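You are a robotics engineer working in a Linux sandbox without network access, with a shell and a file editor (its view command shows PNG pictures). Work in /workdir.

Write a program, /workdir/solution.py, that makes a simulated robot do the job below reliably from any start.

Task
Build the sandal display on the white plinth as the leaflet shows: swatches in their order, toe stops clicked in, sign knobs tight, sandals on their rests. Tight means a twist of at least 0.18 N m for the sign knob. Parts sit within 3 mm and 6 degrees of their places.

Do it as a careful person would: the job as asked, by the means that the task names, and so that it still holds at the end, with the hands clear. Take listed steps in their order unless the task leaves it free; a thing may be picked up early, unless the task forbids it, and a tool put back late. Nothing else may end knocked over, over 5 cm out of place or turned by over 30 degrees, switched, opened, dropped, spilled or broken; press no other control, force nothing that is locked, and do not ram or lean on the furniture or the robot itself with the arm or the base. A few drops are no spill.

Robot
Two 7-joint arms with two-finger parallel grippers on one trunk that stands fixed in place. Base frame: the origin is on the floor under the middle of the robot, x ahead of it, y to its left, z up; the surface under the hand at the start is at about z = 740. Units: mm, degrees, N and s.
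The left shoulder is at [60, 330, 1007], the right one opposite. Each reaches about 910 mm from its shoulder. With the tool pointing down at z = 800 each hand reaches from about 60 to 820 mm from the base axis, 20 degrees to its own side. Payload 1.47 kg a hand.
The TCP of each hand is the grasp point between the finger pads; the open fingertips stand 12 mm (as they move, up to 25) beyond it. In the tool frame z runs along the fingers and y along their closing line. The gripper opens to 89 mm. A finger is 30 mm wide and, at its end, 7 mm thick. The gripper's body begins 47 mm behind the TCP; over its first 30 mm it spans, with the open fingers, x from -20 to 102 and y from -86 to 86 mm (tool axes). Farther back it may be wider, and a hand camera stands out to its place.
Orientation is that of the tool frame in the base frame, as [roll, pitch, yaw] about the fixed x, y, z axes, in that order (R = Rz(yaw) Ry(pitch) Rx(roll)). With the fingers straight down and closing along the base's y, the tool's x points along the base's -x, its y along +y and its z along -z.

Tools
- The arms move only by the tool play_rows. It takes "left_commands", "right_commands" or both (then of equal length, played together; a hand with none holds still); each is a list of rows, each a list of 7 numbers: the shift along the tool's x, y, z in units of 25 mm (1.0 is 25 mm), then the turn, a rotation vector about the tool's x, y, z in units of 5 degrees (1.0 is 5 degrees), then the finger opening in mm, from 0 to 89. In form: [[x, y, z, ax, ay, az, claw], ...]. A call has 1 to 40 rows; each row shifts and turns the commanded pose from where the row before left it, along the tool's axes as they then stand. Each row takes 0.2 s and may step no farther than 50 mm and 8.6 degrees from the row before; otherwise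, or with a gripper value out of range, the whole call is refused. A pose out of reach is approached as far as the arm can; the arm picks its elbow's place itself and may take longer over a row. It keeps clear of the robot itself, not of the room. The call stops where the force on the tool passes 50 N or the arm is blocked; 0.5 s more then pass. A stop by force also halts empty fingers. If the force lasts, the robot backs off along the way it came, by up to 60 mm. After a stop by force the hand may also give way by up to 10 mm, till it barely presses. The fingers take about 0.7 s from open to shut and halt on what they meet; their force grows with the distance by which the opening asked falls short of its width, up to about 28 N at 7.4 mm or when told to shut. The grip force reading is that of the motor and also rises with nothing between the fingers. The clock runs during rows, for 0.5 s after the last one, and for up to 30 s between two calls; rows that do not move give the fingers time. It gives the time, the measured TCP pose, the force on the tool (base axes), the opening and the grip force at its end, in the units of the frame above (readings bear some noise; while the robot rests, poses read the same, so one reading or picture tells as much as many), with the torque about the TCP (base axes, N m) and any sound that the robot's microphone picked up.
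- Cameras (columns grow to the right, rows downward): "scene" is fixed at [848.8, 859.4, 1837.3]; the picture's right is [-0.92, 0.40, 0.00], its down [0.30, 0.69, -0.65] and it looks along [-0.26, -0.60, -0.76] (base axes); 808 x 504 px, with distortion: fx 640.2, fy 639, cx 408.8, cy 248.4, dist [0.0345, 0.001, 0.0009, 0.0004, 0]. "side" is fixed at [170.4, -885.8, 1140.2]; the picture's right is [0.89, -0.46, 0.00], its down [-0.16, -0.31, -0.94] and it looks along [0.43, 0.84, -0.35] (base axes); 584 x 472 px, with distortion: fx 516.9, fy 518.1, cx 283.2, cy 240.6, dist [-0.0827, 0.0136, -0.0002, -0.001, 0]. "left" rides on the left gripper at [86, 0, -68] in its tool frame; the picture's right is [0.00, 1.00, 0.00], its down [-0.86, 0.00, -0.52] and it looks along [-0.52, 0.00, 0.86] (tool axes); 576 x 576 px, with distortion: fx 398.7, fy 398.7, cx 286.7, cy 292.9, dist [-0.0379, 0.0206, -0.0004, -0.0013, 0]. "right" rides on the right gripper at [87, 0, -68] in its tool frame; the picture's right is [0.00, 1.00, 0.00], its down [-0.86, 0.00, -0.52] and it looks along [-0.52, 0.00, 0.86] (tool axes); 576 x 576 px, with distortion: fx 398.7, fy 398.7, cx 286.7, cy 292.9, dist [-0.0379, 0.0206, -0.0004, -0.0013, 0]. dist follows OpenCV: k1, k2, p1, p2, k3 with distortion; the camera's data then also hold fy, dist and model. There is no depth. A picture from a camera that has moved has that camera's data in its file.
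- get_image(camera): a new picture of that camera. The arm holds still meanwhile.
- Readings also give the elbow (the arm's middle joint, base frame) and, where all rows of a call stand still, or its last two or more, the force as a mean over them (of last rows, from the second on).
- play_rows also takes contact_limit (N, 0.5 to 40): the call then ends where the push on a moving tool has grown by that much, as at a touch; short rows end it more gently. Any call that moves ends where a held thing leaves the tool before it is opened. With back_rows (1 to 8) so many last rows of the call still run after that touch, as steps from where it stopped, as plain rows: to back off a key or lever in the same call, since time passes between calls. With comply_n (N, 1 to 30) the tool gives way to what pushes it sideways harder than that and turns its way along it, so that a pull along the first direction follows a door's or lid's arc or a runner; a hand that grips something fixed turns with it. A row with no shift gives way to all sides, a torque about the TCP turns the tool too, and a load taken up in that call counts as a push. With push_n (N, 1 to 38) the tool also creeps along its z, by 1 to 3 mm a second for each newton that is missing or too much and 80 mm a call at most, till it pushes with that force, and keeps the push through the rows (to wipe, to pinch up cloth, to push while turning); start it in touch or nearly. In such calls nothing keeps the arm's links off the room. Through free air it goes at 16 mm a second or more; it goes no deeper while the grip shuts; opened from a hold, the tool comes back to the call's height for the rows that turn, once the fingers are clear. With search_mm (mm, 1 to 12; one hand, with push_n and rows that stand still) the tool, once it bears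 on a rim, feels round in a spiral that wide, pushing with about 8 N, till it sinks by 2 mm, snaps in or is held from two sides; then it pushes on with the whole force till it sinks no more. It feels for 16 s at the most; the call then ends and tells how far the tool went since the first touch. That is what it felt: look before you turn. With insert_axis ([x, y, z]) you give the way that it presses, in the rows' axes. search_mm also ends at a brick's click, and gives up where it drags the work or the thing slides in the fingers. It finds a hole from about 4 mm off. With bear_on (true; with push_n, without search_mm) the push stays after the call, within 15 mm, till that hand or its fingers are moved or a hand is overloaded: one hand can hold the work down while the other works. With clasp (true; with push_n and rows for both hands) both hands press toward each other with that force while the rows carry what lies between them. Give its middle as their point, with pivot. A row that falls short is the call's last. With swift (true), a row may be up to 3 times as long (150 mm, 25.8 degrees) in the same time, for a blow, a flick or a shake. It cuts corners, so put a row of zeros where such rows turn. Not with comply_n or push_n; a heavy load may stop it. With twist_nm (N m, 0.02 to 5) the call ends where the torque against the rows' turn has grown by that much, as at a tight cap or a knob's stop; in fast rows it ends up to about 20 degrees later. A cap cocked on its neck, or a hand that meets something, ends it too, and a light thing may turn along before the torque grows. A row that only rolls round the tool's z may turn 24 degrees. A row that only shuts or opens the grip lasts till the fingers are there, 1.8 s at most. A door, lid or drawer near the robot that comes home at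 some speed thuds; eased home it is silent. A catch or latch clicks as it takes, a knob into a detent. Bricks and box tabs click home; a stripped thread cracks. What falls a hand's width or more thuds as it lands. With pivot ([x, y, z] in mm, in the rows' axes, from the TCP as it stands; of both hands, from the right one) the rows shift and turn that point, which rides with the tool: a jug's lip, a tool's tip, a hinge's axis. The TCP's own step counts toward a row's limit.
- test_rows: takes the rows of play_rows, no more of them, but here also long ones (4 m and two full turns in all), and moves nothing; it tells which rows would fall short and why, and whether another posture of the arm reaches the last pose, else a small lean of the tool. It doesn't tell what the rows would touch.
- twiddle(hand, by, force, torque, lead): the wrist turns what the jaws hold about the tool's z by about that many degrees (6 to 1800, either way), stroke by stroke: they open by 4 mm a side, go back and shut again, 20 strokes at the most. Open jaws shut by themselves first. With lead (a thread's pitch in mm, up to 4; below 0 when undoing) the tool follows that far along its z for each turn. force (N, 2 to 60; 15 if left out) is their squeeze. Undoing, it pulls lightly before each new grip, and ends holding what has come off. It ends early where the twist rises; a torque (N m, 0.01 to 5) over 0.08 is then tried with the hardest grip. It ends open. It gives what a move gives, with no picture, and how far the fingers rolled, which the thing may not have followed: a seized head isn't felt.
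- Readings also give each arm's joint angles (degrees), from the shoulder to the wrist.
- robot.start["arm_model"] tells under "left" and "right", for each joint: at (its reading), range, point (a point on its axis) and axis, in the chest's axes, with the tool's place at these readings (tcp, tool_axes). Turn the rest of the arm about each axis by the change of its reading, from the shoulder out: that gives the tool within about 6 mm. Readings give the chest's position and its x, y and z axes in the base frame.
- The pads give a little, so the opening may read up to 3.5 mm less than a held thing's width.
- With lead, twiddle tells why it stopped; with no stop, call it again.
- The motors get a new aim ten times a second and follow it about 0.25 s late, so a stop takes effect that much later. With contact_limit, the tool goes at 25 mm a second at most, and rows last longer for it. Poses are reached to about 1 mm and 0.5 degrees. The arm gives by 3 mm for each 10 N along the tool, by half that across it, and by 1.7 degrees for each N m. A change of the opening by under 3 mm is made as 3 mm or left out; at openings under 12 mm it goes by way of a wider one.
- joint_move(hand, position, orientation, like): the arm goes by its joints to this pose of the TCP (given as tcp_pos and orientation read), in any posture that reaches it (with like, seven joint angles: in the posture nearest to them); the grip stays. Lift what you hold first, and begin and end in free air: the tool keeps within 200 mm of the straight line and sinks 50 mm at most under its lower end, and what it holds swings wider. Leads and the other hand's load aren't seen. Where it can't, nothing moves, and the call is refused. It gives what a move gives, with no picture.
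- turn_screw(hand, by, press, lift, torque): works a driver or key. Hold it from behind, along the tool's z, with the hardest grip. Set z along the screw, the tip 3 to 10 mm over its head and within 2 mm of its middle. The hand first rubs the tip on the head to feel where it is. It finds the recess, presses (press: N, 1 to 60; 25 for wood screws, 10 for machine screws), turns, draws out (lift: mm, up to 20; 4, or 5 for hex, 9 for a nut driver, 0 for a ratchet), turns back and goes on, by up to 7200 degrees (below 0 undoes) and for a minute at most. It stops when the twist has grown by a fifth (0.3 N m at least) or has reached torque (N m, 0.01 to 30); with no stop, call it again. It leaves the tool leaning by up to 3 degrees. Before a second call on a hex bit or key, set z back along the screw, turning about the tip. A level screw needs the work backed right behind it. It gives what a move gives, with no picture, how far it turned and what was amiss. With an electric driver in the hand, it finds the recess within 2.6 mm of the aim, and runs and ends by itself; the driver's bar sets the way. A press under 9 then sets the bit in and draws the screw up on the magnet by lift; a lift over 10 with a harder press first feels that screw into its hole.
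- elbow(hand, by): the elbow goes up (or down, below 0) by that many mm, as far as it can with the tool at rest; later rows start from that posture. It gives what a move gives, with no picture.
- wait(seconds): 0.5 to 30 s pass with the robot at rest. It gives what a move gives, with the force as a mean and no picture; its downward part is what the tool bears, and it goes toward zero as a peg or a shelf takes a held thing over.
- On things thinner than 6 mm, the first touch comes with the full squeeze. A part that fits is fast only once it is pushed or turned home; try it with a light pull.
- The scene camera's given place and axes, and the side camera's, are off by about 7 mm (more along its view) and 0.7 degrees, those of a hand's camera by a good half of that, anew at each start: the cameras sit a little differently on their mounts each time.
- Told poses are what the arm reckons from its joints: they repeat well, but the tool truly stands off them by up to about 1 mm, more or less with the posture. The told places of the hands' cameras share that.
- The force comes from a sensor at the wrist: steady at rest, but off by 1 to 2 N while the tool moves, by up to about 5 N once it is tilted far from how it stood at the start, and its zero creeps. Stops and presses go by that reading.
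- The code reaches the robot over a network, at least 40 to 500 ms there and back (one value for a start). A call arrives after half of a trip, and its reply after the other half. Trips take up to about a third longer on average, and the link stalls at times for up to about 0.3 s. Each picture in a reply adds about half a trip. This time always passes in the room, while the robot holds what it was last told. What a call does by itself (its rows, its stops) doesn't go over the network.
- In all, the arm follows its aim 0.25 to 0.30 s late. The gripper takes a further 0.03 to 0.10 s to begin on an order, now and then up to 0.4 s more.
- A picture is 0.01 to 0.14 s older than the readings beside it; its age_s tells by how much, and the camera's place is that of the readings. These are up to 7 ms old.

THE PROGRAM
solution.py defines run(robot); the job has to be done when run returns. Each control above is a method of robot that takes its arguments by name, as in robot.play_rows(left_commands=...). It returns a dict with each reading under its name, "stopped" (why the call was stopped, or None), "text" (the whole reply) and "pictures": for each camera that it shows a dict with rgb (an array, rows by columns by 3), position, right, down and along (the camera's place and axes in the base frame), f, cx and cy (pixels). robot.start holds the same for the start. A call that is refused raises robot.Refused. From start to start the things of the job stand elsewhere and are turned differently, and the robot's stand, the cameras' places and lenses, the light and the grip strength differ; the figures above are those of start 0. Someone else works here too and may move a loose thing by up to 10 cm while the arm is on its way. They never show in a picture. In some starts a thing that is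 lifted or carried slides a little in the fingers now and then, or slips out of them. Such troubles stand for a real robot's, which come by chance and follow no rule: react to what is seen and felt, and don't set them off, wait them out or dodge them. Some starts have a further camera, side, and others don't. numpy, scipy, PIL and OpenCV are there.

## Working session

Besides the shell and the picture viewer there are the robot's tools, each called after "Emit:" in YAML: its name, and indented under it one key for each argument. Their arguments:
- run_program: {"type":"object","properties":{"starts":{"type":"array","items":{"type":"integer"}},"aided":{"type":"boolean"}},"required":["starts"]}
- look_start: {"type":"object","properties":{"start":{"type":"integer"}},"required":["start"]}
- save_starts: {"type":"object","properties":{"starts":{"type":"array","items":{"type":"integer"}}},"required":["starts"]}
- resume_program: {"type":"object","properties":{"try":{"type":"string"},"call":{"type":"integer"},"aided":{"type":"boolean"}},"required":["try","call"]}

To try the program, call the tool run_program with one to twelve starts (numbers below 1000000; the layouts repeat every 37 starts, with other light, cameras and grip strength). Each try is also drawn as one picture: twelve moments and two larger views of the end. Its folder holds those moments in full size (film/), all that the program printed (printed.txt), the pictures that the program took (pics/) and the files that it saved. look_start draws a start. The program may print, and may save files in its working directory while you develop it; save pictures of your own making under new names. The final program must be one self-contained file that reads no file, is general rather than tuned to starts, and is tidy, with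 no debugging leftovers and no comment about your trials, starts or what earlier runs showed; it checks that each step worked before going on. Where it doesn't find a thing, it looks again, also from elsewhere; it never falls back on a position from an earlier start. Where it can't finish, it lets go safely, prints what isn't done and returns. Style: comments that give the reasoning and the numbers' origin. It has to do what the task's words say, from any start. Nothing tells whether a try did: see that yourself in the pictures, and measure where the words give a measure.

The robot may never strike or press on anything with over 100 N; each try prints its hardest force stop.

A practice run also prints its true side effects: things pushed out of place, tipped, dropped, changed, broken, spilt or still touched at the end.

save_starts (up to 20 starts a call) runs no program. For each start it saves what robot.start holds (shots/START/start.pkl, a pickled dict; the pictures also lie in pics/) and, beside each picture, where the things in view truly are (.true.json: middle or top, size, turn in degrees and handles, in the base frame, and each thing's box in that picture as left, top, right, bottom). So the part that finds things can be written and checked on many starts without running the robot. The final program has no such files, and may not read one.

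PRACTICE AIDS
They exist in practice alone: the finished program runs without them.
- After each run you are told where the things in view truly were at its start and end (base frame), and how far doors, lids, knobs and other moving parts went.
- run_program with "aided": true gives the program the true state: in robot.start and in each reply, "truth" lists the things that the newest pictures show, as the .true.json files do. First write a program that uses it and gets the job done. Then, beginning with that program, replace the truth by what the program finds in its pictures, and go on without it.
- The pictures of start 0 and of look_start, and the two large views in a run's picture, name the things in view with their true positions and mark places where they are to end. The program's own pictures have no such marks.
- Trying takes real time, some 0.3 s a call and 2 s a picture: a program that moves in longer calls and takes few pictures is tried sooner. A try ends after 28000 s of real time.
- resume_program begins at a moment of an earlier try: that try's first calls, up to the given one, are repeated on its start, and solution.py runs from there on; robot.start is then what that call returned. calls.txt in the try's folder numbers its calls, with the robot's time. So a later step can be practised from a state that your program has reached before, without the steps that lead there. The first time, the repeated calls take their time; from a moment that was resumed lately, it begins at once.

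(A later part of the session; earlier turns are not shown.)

View /workdir/runs/047_start359/film.png

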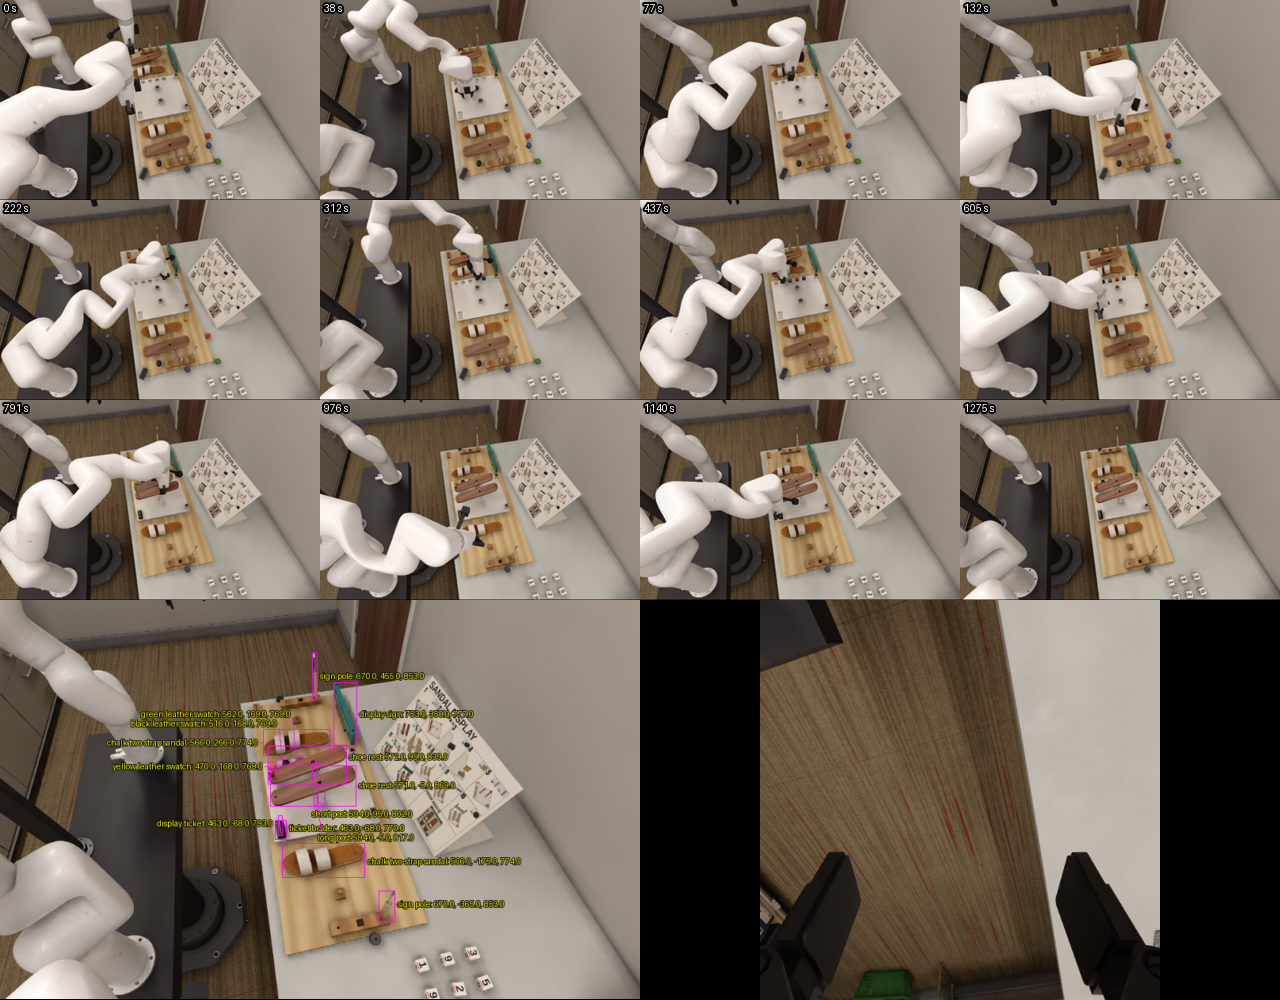

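```bash
cd /workdir && cat src/e_arm.py; sed -n 1,17p src/0_head.py
```

```text
# ----------------------------------------------------------------------------------------------
# Moving. Ways are planned round the known things and put to test_rows before they are played.
# ----------------------------------------------------------------------------------------------

ROW_MM, ROW_DEGREES = 48.0, 8.3        # just under the 50 mm and 8.6 degrees that a row may take
WIDE_OPEN = 89.0
AT_EASE = np.array([-46.0, -25, 0, 117, 0, 86, 0])     # either arm's joints, with the hand out to its own side


class Trouble(Exception):
    """A step did not go as planned; the caller may look again and retry."""


class Lost(Trouble):
    """A part was not found anywhere on the table."""


class Stance:
    """A tool pose as position, tilt and a heading that is not wrapped, so that it tells the way round."""

    def __init__(self, p, heading, tilt):
        self.p, self.heading, self.tilt = np.asarray(p, float), heading, tilt

    @staticmethod
    def near(T, heading):
        own, tilt = heading_and_tilt(T)
        return Stance(T[:3, 3], heading + wrap(own - heading), tilt)

    def at(self, p):
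        return Stance(p, self.heading, self.tilt)

    def vector(self):
        """A degree counts as 3 mm: what it moves the hand's body, which lies some 170 mm behind the TCP."""
        return np.r_[self.p, 3 * self.heading, 3 * self.tilt[:2]]

    @staticmethod
    def of(vector):
        return Stance(vector[:3], vector[3] / 3, np.r_[vector[4:] / 3, 0])

    def turn_to(self, other):
        """The most that the tool turns on the way; the two motions add up the more, the more it is tilted."""
        about, over = abs(other.heading - self.heading), np.linalg.norm(other.tilt - self.tilt)
        lean = np.radians(min(90, max(np.linalg.norm(self.tilt), np.linalg.norm(other.tilt))))
        return np.sqrt(about ** 2 + over ** 2 + 2 * about * over * np.sin(lean))

    def seconds_to(self, other):
        return 0.2 * max(np.linalg.norm(other.p - self.p) / ROW_MM, self.turn_to(other) / ROW_DEGREES)

    def poses_to(self, other, mm, degrees):
        """The poses on the straight way there, at most so far apart, without this one."""
        count = int(np.ceil(max(np.linalg.norm(other.p - self.p) / mm, self.turn_to(other) / degrees, 1)))
        t = np.arange(1, count + 1)[:, None] / count
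        headings = self.heading + t[:, 0] * (other.heading - self.heading)
        tilts = self.tilt + t * (other.tilt - self.tilt)
        return pose(self.p + t * (other.p - self.p), spin(tilts) @ tool_axes(headings))


def rows_through(start, poses, opening):
    steps = inverse(np.concatenate([[start], poses[:-1]])) @ poses
    return np.c_[steps[:, :3, 3] / 25, spin_of(steps[:, :3, :3]) / 5, np.full(len(steps), opening)].tolist()


class Link:
    """The calls to the robot, and its latest readings."""

    def __init__(self, robot):
        self.robot, self.reading, self.snaps = robot, dict(robot.start), 0

    def call(self, name, **arguments):
        try:
            reply = getattr(self.robot, name)(**arguments)
        except self.robot.Refused as refusal:
            raise Trouble(f'{name} was refused: {refusal}') from None
        self.reading.update(reply)
        self.snaps += 'heard: snap' in reply['text']
        trace(name, arguments, reply)  #DEV
        return reply


class Arm:
    def __init__(self, link, name, surroundings):
        self.link, self.name, self.side = link, name, 1 if name == 'left' else -1
        self.surroundings, start = surroundings, link.robot.start
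        model = start['arm_model'][name]
        self.chain = Chain(model, pose(start['chest position'], np.transpose(start['chest axes'])))
        self.shoulder = self.chain.points[0]
        self.roll_sign = -np.sign(np.dot(model['axis'][6], model['tool_axes'][2]))
        self.seat = Seat()
        self.opening = WIDE_OPEN
        self.part, self.held = None, None      # what it holds, and that part's pose in the tool frame
        self.span = 0.0                        # how wide that part is
        self.seats, self.fallback = [], None   # where it may slide to if it slips, and where it goes after trouble

    def read(self, what):
        return np.array(self.link.reading[f'{self.name}_{what}'], float)

    def told(self):
        turn = Rotation.from_euler('xyz', self.read('orientation'), degrees=True)
        return pose(self.read('tcp_pos'), turn.as_matrix())

    def tool(self):
        return shifted(self.told(), self.seat.offset)

    def width(self):
        return float(self.read('gripper_width'))

    def holds(self):
        """The opening reads up to 3.5 mm less than the width of a held thing."""
        return max(self.span - 4.0, 0.6) < self.width() < self.span + 2.0

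    def bearing(self, p):
        return np.degrees(np.arctan2(p[..., 1] - self.shoulder[1], p[..., 0] - self.shoulder[0]))

    def stance(self):
        """The last joint tells which way round the hand has come to its heading."""
        T = self.tool()
        return Stance.near(T, self.bearing(T[:3, 3]) + self.roll_sign * self.read('joint angles')[6])

    def stances(self, T):
        """The ways round to a pose: one, or two where the last joint comes near its ends."""
        roll, bearing = Posture(self.shoulder, T[None]).roll[0], self.bearing(T[:3, 3])
        rolls = [roll] + ([roll - 360 * np.sign(roll)] if abs(roll) > 165 else [])
        return [Stance.near(T, bearing + r) for r in rolls]

    def body(self, tool, hand, elbow=None):
        """The whole arm at a pose, with room to spare, for the other arm to keep clear of."""
        posture = Posture(self.shoulder, tool[None])
        elbow = posture.elbow if elbow is None else elbow[None]
        return np.vstack([moved(hand, tool), limb_boxes(self.shoulder[None], elbow, (70, 70)),
                          limb_boxes(elbow, posture.wrist, (78, 70))])

    def own_boxes(self):
        return self.body(self.tool(), hand_boxes(self.width()), self.read('elbow'))

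    def hand(self):
        """The boxes of the hand as it is, with what it holds."""
        load = [moved(self.part.shape.boxes, self.held)] if self.part else []
        return np.vstack([hand_boxes(self.width())] + load)

    def room(self, poses, hand, obstacles):
        """Clearance and strain of the arm with these hand boxes at each of the poses."""
        posture = Posture(self.shoulder, poses)
        boxes = np.concatenate([moved(hand, poses), posture.boxes()[:, None]], axis=1)
        return clearance(boxes, obstacles), posture.strain()

    def route(self, start, goal, leaving, arriving, obstacles):
        """The lowest free way: out of the one place, across, and into the other. None if there is none.

        leaving and arriving are the hand's boxes; the fingers may move after the way's first leg.
        Low ways keep a drop harmless. Across, 12 mm of room allow for corners that the arm cuts."""
        def free(a, b, need=12.0, hand=arriving):
            gaps, strain = self.room(a.poses_to(b, 15, 5), hand, obstacles)
            return gaps.min() >= need and np.isfinite(strain).all()

        def exits(end, height, hand):
            rise = height - end.p[2]
            if rise < 1:
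                return [end]
            here = end.poses_to(end, 1, 1)
            need = min(4.0, self.room(here, hand, obstacles)[0][0] - 0.5)
            inward = unit((self.shoulder - end.p) * (1, 1, 0))
            ways = [Z, here[0, :3, 2] / min(here[0, 2, 2], -0.4), Z + 0.6 * inward, Z + 1.5 * inward]
            tops = (end.at(end.p + rise * way) for way in ways)
            return [top for top in tops if free(end, top, need, hand)][:2]

        if self.room(start.poses_to(start, 1, 1), arriving, obstacles)[0][0] > 4 and free(start, goal):
            return [start, start, goal]
        base = max(start.p[2], goal.p[2])
        for height in base + np.array([0, 20, 45, 75, 110, 150, 200, 260, 320]):
            entries = exits(goal, height, arriving)
            for a in exits(start, height, leaving) if entries else ():
                if self.room(a.poses_to(a, 1, 1), arriving, obstacles)[0][0] < 4:
                    continue
                for b in entries:
                    if free(a, b):
                        return [start, a, b, goal]
                    middle = (a.p + b.p) / 2
                    middle[:2] = self.shoulder[:2] + 420 * unit((middle - self.shoulder)[:2])
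                    via = Stance(middle, (a.heading + b.heading) / 2, (a.tilt + b.tilt) / 2)
                    if free(a, via) and free(via, b):
                        return [start, a, via, b, goal]
        return None

    def detour(self, start, goal, leaving, arriving, obstacles, tries):
        """A way where the plain ones are blocked: two random trees grow from its ends till they meet."""
        ends = np.array([start.vector(), goal.vector()])
        tight, strain = np.stack([self.room(end.poses_to(end, 1, 1), hand, obstacles)
                                  for end, hand in ((start, leaving), (goal, arriving))], axis=1)
        if np.isinf(strain[1]):
            return None

        def advance(a, b):
            """The last free point on the straight way from a to b. The room asked for grows away from the ends."""
            poses = Stance.of(a).poses_to(Stance.of(b), 10, 3.5)
            points = np.linspace(a, b, len(poses) + 1)
            need = np.minimum(9, tight - 0.7 + 0.1 * np.linalg.norm(points[1:] - ends[:, None], axis=2)).min(0)
            gaps, strain = self.room(poses, leaving if (a == ends[0]).all() else arriving, obstacles)
            return points[np.cumprod((gaps >= need) & np.isfinite(strain)).sum()]

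        def grow(tree, toward):
            """A tree is a list of ways from its root; this adds one and returns it."""
            way = tree[np.linalg.norm([way[-1] - toward for way in tree], axis=1).argmin()]
            point = advance(way[-1], toward)
            if (point != way[-1]).any() and (way is not trees[0][0] or fingers_fit(point)):
                tree.append(way + [point])
                return tree[-1]
            return way

        def fingers_fit(point):
            return self.room(Stance.of(point).poses_to(Stance.of(point), 1, 1), arriving, obstacles)[0][0] > 4

        trees, dice = [[[end]] for end in ends], np.random.default_rng(tries)
        for k in range(tries):
            own, other = trees[k % 2], trees[1 - k % 2]
            near = own[dice.integers(len(own))][-1] if dice.random() < 0.7 else dice.dirichlet((1, 1)) @ ends
            leap = dice.normal((0, 0, 30, 0, 0, 0), (70, 70, 50, 60, 35, 35)) * dice.uniform(0.4, 1.6)
            first = grow(own, near + leap)
            second = grow(other, first[-1])
            if (first[-1] == second[-1]).all():
                points = (first + second[-2::-1])[::1 if k % 2 == 0 else -1]
                way = points[:2]
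                while way[-1] is not points[-1]:               # leave out every corner that can be cut
                    at = next(i for i, point in enumerate(points) if point is way[-1])
                    way.append(next((point for point in points[:at + 1:-1] if (advance(way[-1], point) == point).all()),
                                    points[at + 1]))
                return [Stance.of(point) for point in way]
        return None

    def reaches(self, way):
        """Whether the arm can follow these stances, the first of which is its present one."""
        for mm, degrees in ((150, 25), (300, 50)):
            poses = np.concatenate([a.poses_to(b, mm, degrees) for a, b in zip(way, way[1:]) if a is not b])
            if len(poses) <= 40:
                break
        rows = rows_through(self.tool(), poses, self.opening)
        try:
            reply = self.link.robot.test_rows(**{f'{self.name}_commands': rows})
        except self.link.robot.Refused:
            return False
        return 'fall short' not in reply['text']

    def play(self, rows, **options):
        for at in range(0, len(rows), 40):
            reply = self.link.call('play_rows', **{f'{self.name}_commands': rows[at:at + 40]}, **options)
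            if reply['stopped']:
                break
        return reply

    def play_clear(self, rows, **options):
        """Ways are planned for a raised elbow. Where it would have sunk so far that the forearm comes
        near something, stop and raise it; the forearm's box has some 8 mm to spare."""
        for room in (3, -8, -8, -8):
            gaps = clearance(self.chain.forearms(self.read('joint angles'), rows)[:, None], self.surroundings())
            tight = np.nonzero(gaps[1:] < min(room, gaps[0] - 1))[0]
            if not len(tight):
                return self.play(rows, **options)
            log('  forearm', self.name, gaps.round().astype(int).tolist())  #DEV
            free, rows = rows[:max(tight[0] - 1, 0)], rows[max(tight[0] - 1, 0):]
            if free and self.play(free + [[0.0] * 6 + free[-1][6:]] * 2, **options)['stopped']:
                return self.link.reading
            self.raise_elbow(0)
        raise Trouble(f'the {self.name} forearm would meet something')

    def still(self, count=1):
        return [[0.0] * 6 + [float(self.opening)]] * count

    def follow(self, way, opening=None):
        """Play a way. Still rows at each corner let the arm, which lags by 0.3 s, catch up.

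        The arm swings its elbow round as the hand turns, so long turns pause to raise it again."""
        rows, last, turn = [], self.tool(), 0.0
        for leg, (a, b) in enumerate(zip(way, way[1:])):
            if leg == 1 and opening not in (None, self.opening):
                self.opening = opening
                rows += self.still()
            if a.seconds_to(b) < 1e-4:
                continue
            poses = a.poses_to(b, ROW_MM, ROW_DEGREES)
            for piece in np.array_split(poses, max(1, int(np.ceil(a.turn_to(b) / 130)))):
                rows += rows_through(last, piece, self.opening) + self.still(2)
                last, turn = piece[-1], turn + a.turn_to(b) * len(piece) / len(poses)
                if turn > 50:
                    self.play_to(rows, last)
                    self.raise_elbow()
                    rows, turn = [], 0.0
        if rows:
            self.play_to(rows, last)

    def play_to(self, rows, T):
        stopped = self.play_clear(rows)['stopped']
        if stopped or np.linalg.norm((self.tool() - T)[:3, 3]) > 15:
            raise Trouble(f"the {self.name} arm did not get there: {stopped or 'it fell short'}")

    def twisted(self):
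        """Rows turn the joints as little as they can, so in time the wrist or the shoulder may come to
        stand flipped. It then soon meets its end, and only a move by the joints turns it back."""
        return np.abs(self.read('joint angles')[[0, 2, 4]]).max() > 125

    def untwist(self, obstacles):
        """Turn all joints evenly to an easy posture, if that way is free; short legs keep the arm to it.

        Halfway the hand would sink, so the elbow may be straightened there by some degrees."""
        share = np.linspace(0, 1, 21)[:, None]
        for straighter in (0, 20, 35):
            angles = (1 - share) * self.read('joint angles') + share * AT_EASE
            angles[:, 3] -= straighter * np.sin(np.pi * share[:, 0])
            points, axes, tools = map(np.array, zip(*map(self.chain.at, angles)))
            forearms = forearm_boxes(points[:, 3], points[:, 5], axes[:, 5])[:, None]
            gaps = clearance(np.concatenate([moved(self.hand(), tools), forearms], axis=1), obstacles, 40)
            log('untwist', self.name, angles[0].round(), straighter, gaps.min().round())  #DEV
            if gaps.min() > 35 and not self.part:
                break
        else:
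            return
        for joints, tool in zip(angles[4::4], tools[4::4]):
            turn = Rotation.from_matrix(tool[:3, :3]).as_euler('xyz', degrees=True)
            with contextlib.suppress(Trouble):         # a leg is refused where the arm would meet the trunk
                self.link.call('joint_move', hand=self.name, position=tool[:3, 3].tolist(), orientation=turn.tolist(),
                               like=joints.tolist())
                continue
            return

    def raise_elbow(self, slack=20):
        sunk = Posture(self.shoulder, self.tool()[None]).elbow[0, 2] - self.read('elbow')[2]
        if sunk > slack:
            self.link.call('elbow', hand=self.name, by=float(max(sunk, 5)))

    def straight_to(self, T, mm=ROW_MM, **options):
        """A short straight move from the measured pose."""
        here = self.stance()
        poses = here.poses_to(Stance.near(T, here.heading), mm, ROW_DEGREES * min(1.0, mm / 15))
        return self.play_clear(rows_through(self.tool(), poses, self.opening) + self.still(), **options)

    def settle(self, T, within=0.4):
        """Take out what a move has missed; each landing scatters by some tenths of a millimetre."""
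        for _ in range(3):
            miss = inverse(self.tool()) @ T
            if np.linalg.norm(miss[:3, 3]) < within and np.linalg.norm(spin_of(miss[:3, :3])) < within:
                return
            self.straight_to(T)

    def shift_rows(self, by, mm):
        count = max(1, int(np.ceil(np.linalg.norm(by) / mm)))
        return [[*(self.tool()[:3, :3].T @ by / count / 25).tolist(), 0.0, 0.0, 0.0, float(self.opening)]] * count

    def shift(self, by, mm=ROW_MM, **options):
        """Shift the commanded pose, in base axes."""
        return self.play(self.shift_rows(np.asarray(by, float), mm), **options)

    def press(self, direction, newtons, **options):
        axis = self.tool()[:3, :3].T @ direction
        return self.play(self.still(4), push_n=newtons, insert_axis=axis.tolist(), **options)

    def grip(self, opening):
        self.opening = float(np.clip(opening, 0, WIDE_OPEN))
        return self.play(self.still(2))

    def view(self):
        reply = self.link.call('get_image', camera=self.name)
        return View(reply['pictures'][self.name], self.told(), self.width(), self.seat)

"""Builds the sandal display on the white plinth, in the leaflet's order.

The program knows the kit's shapes, but not where anything stands. It finds the plinth with the
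hand cameras and learns from it how these truly sit, surveys the board, and reads the order of the
swatches from the leaflet. Then every part goes the same way:

  1. Its model's edges are fitted to close pictures, which gives its pose to under a millimetre.
  2. An arm and a grip are chosen that suit both where it lies and where it goes. If there are none,
     it is set down on the way and gripped anew, or passed to the other hand.
  3. Just before the grip, and again over the seat, a picture shows whether it has been moved or has slid.
  4. It is lowered by touch, let go, and looked at in its place.

Whatever goes wrong in between raises Trouble; the part is then put back or searched for, and tried again.
A toe stop counts as in when its snap is heard, and a knob as tight when the wrist reads the twist.

Lengths are in mm, angles in degrees and forces in N. Costs, by which choices are ranked, are in seconds.
"""
```

```bash
cd /workdir && grep -H "held thing left\|slipped" runs/*/printed.txt | cut -c1-170; echo; grep -H -A3 "held thing left\|slipped out" runs/*/log.txt | grep -v "DROPPED" | grep "TROUBLE" | cut -c1-150
```

```text
runs/037_start306/printed.txt:Setback: the left sign pole has slipped out.
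runs/037_start308/printed.txt:Setback: the left arm did not get there: stopped in row 4 (left hand): the held thing left the tool; the commanded pose is now the measured 
runs/038_start317/printed.txt:Setback: the left arm did not get there: stopped in row 10 (left hand): the held thing left the tool; the commanded pose is now the measured
runs/040_start325/printed.txt:Setback: the right arm did not get there: stopped in row 4 (right hand): the held thing left the tool; the commanded pose is now the measure
runs/040_start326/printed.txt:Setback: the right arm did not get there: stopped in row 17 (right hand): the held thing left the tool; the commanded pose is now the measur
runs/040_start329/printed.txt:Setback: the left arm did not get there: stopped in row 6 (left hand): the held thing left the tool; the commanded pose is now the measured 
runs/040_start336/printed.txt:Setback: the left arm did not get there: stopped in row 16 (left hand): the held thing left the tool; the commanded pose is now the measured
runs/040_start338/printed.txt:Setback: the left arm did not get there: stopped in row 1 (left hand): the held thing left the tool; the commanded pose is now the measured 
runs/040_start338/printed.txt:Setback: the right arm did not get there: stopped in row 6 (right hand): the held thing left the tool; the commanded pose is now the measure
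runs/041_start336/printed.txt:Setback: the right arm did not get there: stopped in row 13 (right hand): the held thing left the tool; the commanded pose is now the measur
runs/042_start336/printed.txt:Setback: the right arm did not get there: stopped in row 4 (right hand): the held thing left the tool; the commanded pose is now the measure
runs/043_start336/printed.txt:Setback: the right arm did not get there: stopped in row 5 (right hand): the held thing left the tool; the commanded pose is now the measure
runs/044_start345/printed.txt:Setback: the right arm did not get there: stopped in row 7 (right hand): the held thing left the tool; the commanded pose is now the measure
runs/047_start359/printed.txt:Setback: the right arm did not get there: stopped in row 14 (right hand): the held thing left the tool; the commanded pose is now the measur
runs/047_start360/printed.txt:Setback: the right arm did not get there: stopped in row 7 (right hand): the held thing left the tool; the commanded pose is now the measure
runs/047_start363/printed.txt:Setback: the right arm did not get there: stopped in row 18 (right hand): the held thing left the tool; the commanded pose is now the measur

runs/025_start150/log.txt: 474  733 TROUBLE the right arm did not get there: stopped in row 6 (right hand): the held thing left the tool; the commande
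runs/025_start150/log.txt- 595  884 TROUBLE the right shoe rest was not found
runs/025_start150/log.txt- 713 1028 TROUBLE the right shoe rest was not found
runs/025_start150/log.txt- 831 1174 TROUBLE the right shoe rest was not found
runs/026_start148/log.txt:  99  176 TROUBLE the right arm did not get there: the held thing left the tool
runs/026_start148/log.txt: 130  218 TROUBLE the left arm did not get there: the held thing left the tool
runs/026_start148/log.txt: 191  305 TROUBLE the left arm did not get there: the held thing left the tool
runs/026_start148/log.txt: 223  348 TROUBLE the left arm did not get there: the held thing left the tool
runs/026_start148/log.txt: 291  439 TROUBLE the left sandal has slipped out
runs/026_start148/log.txt: 336  501 TROUBLE the left arm did not get there: the held thing left the tool
runs/026_start151/log.txt:  96  162 TROUBLE the left arm did not get there: the held thing left the tool
runs/026_start151/log.txt: 128  200 TROUBLE the right arm did not get there: the held thing left the tool
runs/026_start151/log.txt: 158  236 TROUBLE the left arm did not get there: the held thing left the tool
runs/026_start151/log.txt: 189  278 TROUBLE the right arm did not get there: the held thing left the tool
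runs/026_start151/log.txt: 223  321 TROUBLE the right toe stop has slipped out
runs/026_start151/log.txt: 246  350 TROUBLE the left arm did not get there: the held thing left the tool
runs/026_start151/log.txt: 285  400 TROUBLE the left arm did not get there: the held thing left the tool
runs/026_start156/log.txt:  92  166 TROUBLE the right arm did not get there: the held thing left the tool
runs/026_start156/log.txt: 124  206 TROUBLE the left arm did not get there: the held thing left the tool
runs/026_start156/log.txt: 153  244 TROUBLE the right arm did not get there: the held thing left the tool
runs/026_start156/log.txt: 175  275 TROUBLE the right arm did not get there: the held thing left the tool
runs/026_start156/log.txt: 203  316 TROUBLE the left arm did not get there: the held thing left the tool
runs/026_start156/log.txt: 235  360 TROUBLE the left arm did not get there: the held thing left the tool
runs/026_start156/log.txt: 258  391 TROUBLE the left arm did not get there: the held thing left the tool
runs/026_start156/log.txt: 326  521 TROUBLE the left arm did not get there: the held thing left the tool
runs/026_start164/log.txt:  91  162 TROUBLE the left arm did not get there: the held thing left the tool
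runs/026_start164/log.txt: 119  198 TROUBLE the right arm did not get there: the held thing left the tool
runs/026_start164/log.txt: 148  233 TROUBLE the left arm did not get there: the held thing left the tool
runs/026_start164/log.txt: 171  262 TROUBLE the left arm did not get there: the held thing left the tool
runs/026_start164/log.txt: 200  307 TROUBLE the right arm did not get there: the held thing left the tool
runs/026_start164/log.txt: 229  346 TROUBLE the right arm did not get there: the held thing left the tool
runs/026_start164/log.txt: 253  378 TROUBLE the left arm did not get there: the held thing left the tool
runs/026_start164/log.txt: 273  405 TROUBLE the left arm did not get there: the held thing left the tool
runs/026_start164/log.txt: 308  446 TROUBLE the right arm did not get there: the held thing left the tool
runs/026_start164/log.txt: 351  505 TROUBLE the left arm did not get there: the held thing left the tool
runs/026_start167/log.txt:  92  172 TROUBLE the right arm did not get there: the held thing left the tool
runs/026_start167/log.txt: 119  209 TROUBLE the left arm did not get there: the held thing left the tool
runs/026_start167/log.txt: 144  243 TROUBLE the right arm did not get there: the held thing left the tool
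runs/026_start167/log.txt: 166  273 TROUBLE the right arm did not get there: the held thing left the tool
runs/026_start167/log.txt: 228  425 TROUBLE the left arm did not get there: the held thing left the tool
runs/026_start167/log.txt: 265  477 TROUBLE the left toe stop has slipped out
runs/026_start167/log.txt: 292  517 TROUBLE the right arm did not get there: the held thing left the tool
runs/026_start167/log.txt: 314  550 TROUBLE the right arm did not get there: the held thing left the tool
runs/026_start167/log.txt: 359  611 TROUBLE the left sandal has slipped out
runs/026_start167/log.txt: 402  669 TROUBLE the left arm did not get there: the held thing left the tool
runs/027_start200/log.txt:1038 1622 TROUBLE the right arm did not get there: stopped in row 12 (right hand): the held thing left the tool; the command
runs/027_start215/log.txt: 380  649 TROUBLE the left arm did not get there: stopped in row 9 (left hand): the held thing left the tool; the commanded 
runs/027_start215/log.txt: 603  952 TROUBLE the right sign pole has slipped out
runs/027_start216/log.txt: 275  470 TROUBLE the right arm did not get there: stopped in row 4 (right hand): the held thing left the tool; the commande
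runs/030_start223/log.txt: 130  250 TROUBLE the right arm did not get there: stopped in row 8 (right hand): the held thing left the tool; the commande
runs/030_start223/log.txt: 643 1103 TROUBLE the right arm did not get there: stopped in row 12 (right hand): the held thing left the tool; the command
runs/032_start277/log.txt: 188  295 TROUBLE the right arm did not get there: stopped in row 8 (right hand): the held thing left the tool; the commande
runs/032_start283/log.txt: 421  680 TROUBLE the right shoe rest has slipped out
runs/032_start285/log.txt: 112  218 TROUBLE the right arm did not get there: stopped in row 7 (right hand): the held thing left the tool; the commande
runs/032_start285/log.txt: 226  419 TROUBLE the right arm did not get there: stopped in row 5 (right hand): the held thing left the tool; the commande
runs/037_start306/log.txt: 574  893 TROUBLE the left sign pole has slipped out
runs/037_start308/log.txt: 359  560 TROUBLE the left arm did not get there: stopped in row 4 (left hand): the held thing left the tool; the commanded 
runs/038_start317/log.txt: 426  784 TROUBLE the left arm did not get there: stopped in row 10 (left hand): the held thing left the tool; the commanded
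runs/041_start326/log.txt- 301  467 TROUBLE the ticket did not come along
runs/041_start336/log.txt: 136  227 TROUBLE the right arm did not get there: stopped in row 13 (right hand): the held thing left the tool; the command
runs/042_start336/log.txt: 294  464 TROUBLE the right arm did not get there: stopped in row 4 (right hand): the held thing left the tool; the commande
runs/043_start336/log.txt: 293  464 TROUBLE the right arm did not get there: stopped in row 5 (right hand): the held thing left the tool; the commande
runs/045_start351/log.txt- 441  816 TROUBLE the right shoe rest did not come along
```

```bash
cd /workdir && grep -H "is tight" runs/0[34]*/printed.txt | sed -E 's/.*runs\/([^/]*)\/printed.txt:The (\w+) .* at ([0-9.]+) N m after ([0-9.]+).*/\1 \2 \3 \4/' | awk '{n++; if ($3<0.235) print} END {print n}'; for f in runs/0[34]*/log.txt; do grep -H "ease" $f | awk 'length>120' | cut -c1-330; done | tail -20
```

```text
037_start302 right 0.23 6.6
047_start363 right 0.20 6.7
108
runs/037_start301/log.txt:1070 1986   ease 317 [6, 10, 12, 9, 16, 19, 15, 16, 23, 21, 25, 19, 22, 19, 16, 14, 18, 19, 32]
runs/037_start302/log.txt:1169 1781   ease 125 [8, 13, 10, 14, 13, 18, 16, 23, 15, 23, 17, 18, 11, 11, 11, 19, 17, 21, 19, 19, 17, 16, 13, 9, 20, 22, 22, 22, 18, 19, 15]
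runs/037_start302/log.txt:1196 1820   ease 87 [8, 13, 10, 14, 13, 18, 16, 23, 15, 23, 17, 18, 11, 11, 11, 19, 17, 21, 19, 19, 17, 16, 13, 9, 20, 22, 22, 22, 18, 19, 15, 18, 17, 13, 20, 24, 18, 19, 17, 18, 13, 11, 14, 20, 23, 24, 20, 14, 21, 17, 3, 21, 25]
runs/037_start306/log.txt:1257 1959   ease 15 [11, 8, 10, 11, 14, 14, 15, 17, 14, 12, 18, 15, 13, 19, 18, 27, 17, 28, 26]
runs/037_start312/log.txt:1141 2040   ease 95 [10, 5, 10, 15, 17, 14, 16, 14, 12, 13, 8, 15, 19, 23, 17, 12, 17, 16, 8, 6, 15, 21, 20, 23, 12, 19, 13, 10, 11, 22, 25]
runs/037_start312/log.txt:1149 2052   ease 3 [10, 5, 10, 15, 17, 14, 16, 14, 12, 13, 8, 15, 19, 23, 17, 12, 17, 16, 8, 6, 15, 21, 20, 23, 12, 19, 13, 10, 11, 22, 25, 28]
runs/038_start317/log.txt:1128 2013   ease 8 [4, 9, 12, 11, 14, 12, 8, 12, 12, 14, 13, 20, 21, 23, 23, 19, 19, 18, 15, 29, 25]
runs/038_start319/log.txt: 846 1301   ease 92 [5, 6, 5, 6, 8, 4, 8, 7, 7, 5, 10, 5, 7, 8, 6, 6, 7, 2, 1, 3, 1, 2, 1, 4, 4, 4, 1, 3, 3, 3, 3, 10, 6, 3, 3, 4, 8, 6, 2, 4]
runs/038_start321/log.txt:1002 1570   ease 95 [3, 7, 10, 20, 16, 15, 14, 12, 11, 9, 13, 14, 19, 22, 18, 24, 21, 19, 19, 17, 15, 12, 11, 16, 24, 19, 20, 20, 22, 19, 17, 8, 19, 23]
runs/038_start321/log.txt:1009 1580   ease 8 [3, 7, 10, 20, 16, 15, 14, 12, 11, 9, 13, 14, 19, 22, 18, 24, 21, 19, 19, 17, 15, 12, 11, 16, 24, 19, 20, 20, 22, 19, 17, 8, 19, 23, 24, 26]
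runs/041_start326/log.txt:1213 1869   ease 96 [5, 9, 12, 11, 12, 19, 22, 17, 17, 16, 17, 11, 13, 17, 17, 23, 20, 16, 16, 17, 14, 15, 15, 22, 16, 20, 15, 18, 18, 14, 13, 15]
runs/041_start326/log.txt:1244 1912   ease 95 [5, 9, 12, 11, 12, 19, 22, 17, 17, 16, 17, 11, 13, 17, 17, 23, 20, 16, 16, 17, 14, 15, 15, 22, 16, 20, 15, 18, 18, 14, 13, 15, 13, 15, 23, 21, 21, 20, 17, 16, 10, 14, 22, 23, 20, 20, 15, 17, 15, 10, 19, 22, 20, 18, 18, 17]
runs/041_start326/log.txt:1257 1931   ease 31 [5, 9, 12, 11, 12, 19, 22, 17, 17, 16, 17, 11, 13, 17, 17, 23, 20, 16, 16, 17, 14, 15, 15, 22, 16, 20, 15, 18, 18, 14, 13, 15, 13, 15, 23, 21, 21, 20, 17, 16, 10, 14, 22, 23, 20, 20, 15, 17, 15, 10, 19, 22, 20, 18, 18, 17, 21, 16, 17, 12, 18, 20, 27, 28]
runs/041_start341/log.txt: 792 1312   ease 24 [6, 9, 9, 11, 9, 13, 16, 15, 19, 19, 24, 17, 17, 17, 16, 14, 10, 16, 24, 20, 17, 14, 12, 26, 29]
runs/045_start332/log.txt: 821 1244   ease 126 [12, 17, 14, 17, 20, 16, 14, 13, 15, 19, 22, 20, 22, 23, 21, 17, 17, 15, 15, 8, 22, 24, 22, 20, 18, 17, 14, 10, 14, 21, 25]
runs/045_start332/log.txt: 830 1255   ease 8 [12, 17, 14, 17, 20, 16, 14, 13, 15, 19, 22, 20, 22, 23, 21, 17, 17, 15, 15, 8, 22, 24, 22, 20, 18, 17, 14, 10, 14, 21, 25, 23, 27]
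runs/045_start351/log.txt: 923 1754   ease 320 [5, 7, 9, 9, 13, 12, 15, 11, 18, 19, 17, 23, 23, 24, 21, 21, 21, 20, 17, 16, 12]
runs/045_start351/log.txt: 936 1778   ease 32 [5, 7, 9, 9, 13, 12, 15, 11, 18, 19, 17, 23, 23, 24, 21, 21, 21, 20, 17, 16, 12, 23, 20, 17, 16, 19, 18, 28, 24]
runs/046_start353/log.txt:1052 1745   ease 316 [5, 6, 6, 6, 7, 7, 11, 11, 10, 13, 16, 22, 21, 22, 20, 19, 24, 16, 18, 17, 17, 12]
runs/046_start353/log.txt:1064 1764   ease 28 [5, 6, 6, 6, 7, 7, 11, 11, 10, 13, 16, 22, 21, 22, 20, 19, 24, 16, 18, 17, 17, 12, 23, 22, 15, 13, 10, 30, 29]
```

```bash
cd /workdir && tail -n +1 runs/047_start363/calls.txt | awk '{print}' | sed -n '1180,1495p' | awk '{printf "%s:%s ", $2, substr($4,1,4)}' | fold -w 220 | head -40; cat runs/047_start363/printed.txt
```

```text
1780.5:play 1781.5:play 1782.8:play 1784.0:play 1787.3:play 1788.5:play 1790.2:play 1791.2:play 1792.3:play 1793.5:play 1794.8:play 1798.0:play 1799.3:play 1801.0:play 1802.0:play 1803.1:play 1804.1:play 1805.3:play 1806
.6:play 1810.0:play 1811.2:play 1813.1:play 1814.2:play 1815.2:play 1816.5:play 1817.7:play 1821.0:play 1822.2:play 1823.9:play 1824.9:play 1826.2:play 1827.4:play 1830.8:play 1832.2:play 1833.9:play 1834.9:play 1836.0:p
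lay 1837.0:play 1838.3:play 1839.5:play 1843.0:play 1844.2:play 1846.2:play 1847.3:play 1848.3:play 1849.6:play 1851.0:play 1854.4:play 1855.7:play 1857.3:play 1858.6:play 1859.8:play 1863.9:play 1866.0:play 1867.8:play 
1868.9:play 1869.9:play 1871.0:play 1872.2:play 1873.5:play 1877.6:play 1879.6:play 1881.4:play 1882.5:play 1883.7:play 1885.0:play 1888.3:play 1889.6:play 1891.2:play 1892.3:play 1893.5:play 1895.0:play 1898.2:play 1899
.5:play 1901.2:play 1902.3:play 1903.5:play 1904.8:play 1908.9:play 1910.3:play 1912.8:play 1913.8:play 1915.1:play 1916.3:play 1920.4:play 1921.6:play 1923.3:play 1924.3:play 1925.4:play 1926.6:play 1928.1:play 1931.3:p
lay 1932.6:play 1934.2:play 1935.3:play 1936.5:play 1938.0:play 1941.2:play 1942.5:play 1945.0:play 1946.8:play 1947.9:play 1948.9:play 1950.2:play 1951.5:play 1954.7:play 1956.0:play 1957.7:play 1958.8:play 1960.0:play 
1961.4:play 1965.5:play 1967.5:play 1969.2:play 1970.3:play 1971.3:play 1972.4:play 1973.6:play 1974.9:play 1977.5:play 1978.9:play 1980.4:play 1981.8:play 1983.3:play 1984.7:play 1986.2:play 1987.6:play 1988.9:play 1991
.3:play 1993.2:play 1994.5:play 1995.7:play 1997.2:play 1998.6:play 2000.0:play 2001.5:play 2002.9:play 2004.4:play 2005.8:play 2007.3:play 2008.7:play 2010.2:play 2011.7:play 2013.1:play 2014.5:play 2016.0:play 2017.4:p
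lay 2018.9:play 2020.3:play 2021.8:play 2023.2:play 2024.7:play 2026.1:play 2027.6:play 2029.0:play 2030.5:play 2031.7:play 2033.4:play 2034.4:play 2035.5:play 2036.5:play 2037.8:play 2039.0:play 2040.5:play 2041.9:play 
2043.4:play 2045.6:play 2047.1:play 2048.5:play 2050.0:play 2051.5:play 2052.9:play 2054.4:play 2055.8:play 2057.4:play 2058.9:play 2060.4:play 2062.7:play 2064.1:play 2065.6:play 2067.0:play 2068.7:play 2070.1:play 2071
.5:play 2073.0:play 2074.4:play 2075.9:play 2077.2:play 2079.0:play 2080.1:play 2081.3:play 2082.6:play 2084.0:play 2086.3:play 2087.7:play 2089.2:play 2090.6:play 2091.9:play 2092.9:play 2094.4:play 2094.5:test 2098.3:p
lay 2098.5:test 2102.3:play 2102.4:get_ 2102.6:test 2105.7:play 2105.8:get_ 2107.4:test 2107.5:test 2111.0:play 2112.6:play 2112.7:get_ 2115.4:play 2116.4:play 2118.3:play 2119.5:play 2119.7:test 2123.1:play 2123.2:get_ 
2124.6:play 2125.6:play 2126.7:play 2128.5:play 2129.7:play 2131.2:play 2131.2:get_ 2131.5:test 2135.5:play 2136.8:elbo 2136.9:get_ 2137.1:test 2140.9:play 2144.6:play 2144.7:get_ 2145.0:test 2148.2:play 2148.3:test 2153
.0:play 2153.1:get_ 2153.3:test 2155.4:play 2155.5:get_ 2157.1:test 2160.6:play 2161.9:elbo 2163.3:join 2164.7:join 2166.2:join 2167.6:join 2169.2:join 2169.3:test 2169.4:test 2175.1:play 2175.2:get_ 2176.3:play 2179.0:p
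lay 2180.8:play 2181.9:play 2182.0:test 2185.7:play 2185.7:get_ 2187.1:play 2188.2:play 2189.2:play 2190.3:play 2192.1:play 2193.4:play 2194.8:play 2194.9:get_ 2195.1:test 2199.8:play 2199.9:get_ 2200.1:test 2203.9:play 
2207.6:play 2207.7:get_ 2208.0:test 2208.1:test 2212.3:play 2213.8:play 2213.9:get_ 2216.6:play 2218.1:play 2219.1:play 2219.2:test 2221.7:play 2221.8:get_ 2223.1:play 2224.2:play 2225.2:play 2226.3:play 2228.3:play 2229
.5:play 2231.0:play 2231.1:get_ 2231.3:test 2235.8:play 2235.8:get_ 2236.0:test 2239.9:play 2243.5:play 2243.6:get_ 2243.9:test 2246.5:play 2248.0:elbo 2249.8:play 2249.9:get_ 2250.1:test 2253.8:play 2254.9:elbo 2256.3:j
oin 2257.7:join 2259.1:join 2260.5:join 2262.0:join Setback: the right arm did not get there: stopped in row 18 (right hand): the held thing left the tool; the commanded pose is now the measured one.
The left sign knob is tight, at 0.26 N m after 6.1 turns.
The right sign knob is tight, at 0.20 N m after 6.7 turns.
The sandal display is built.
```

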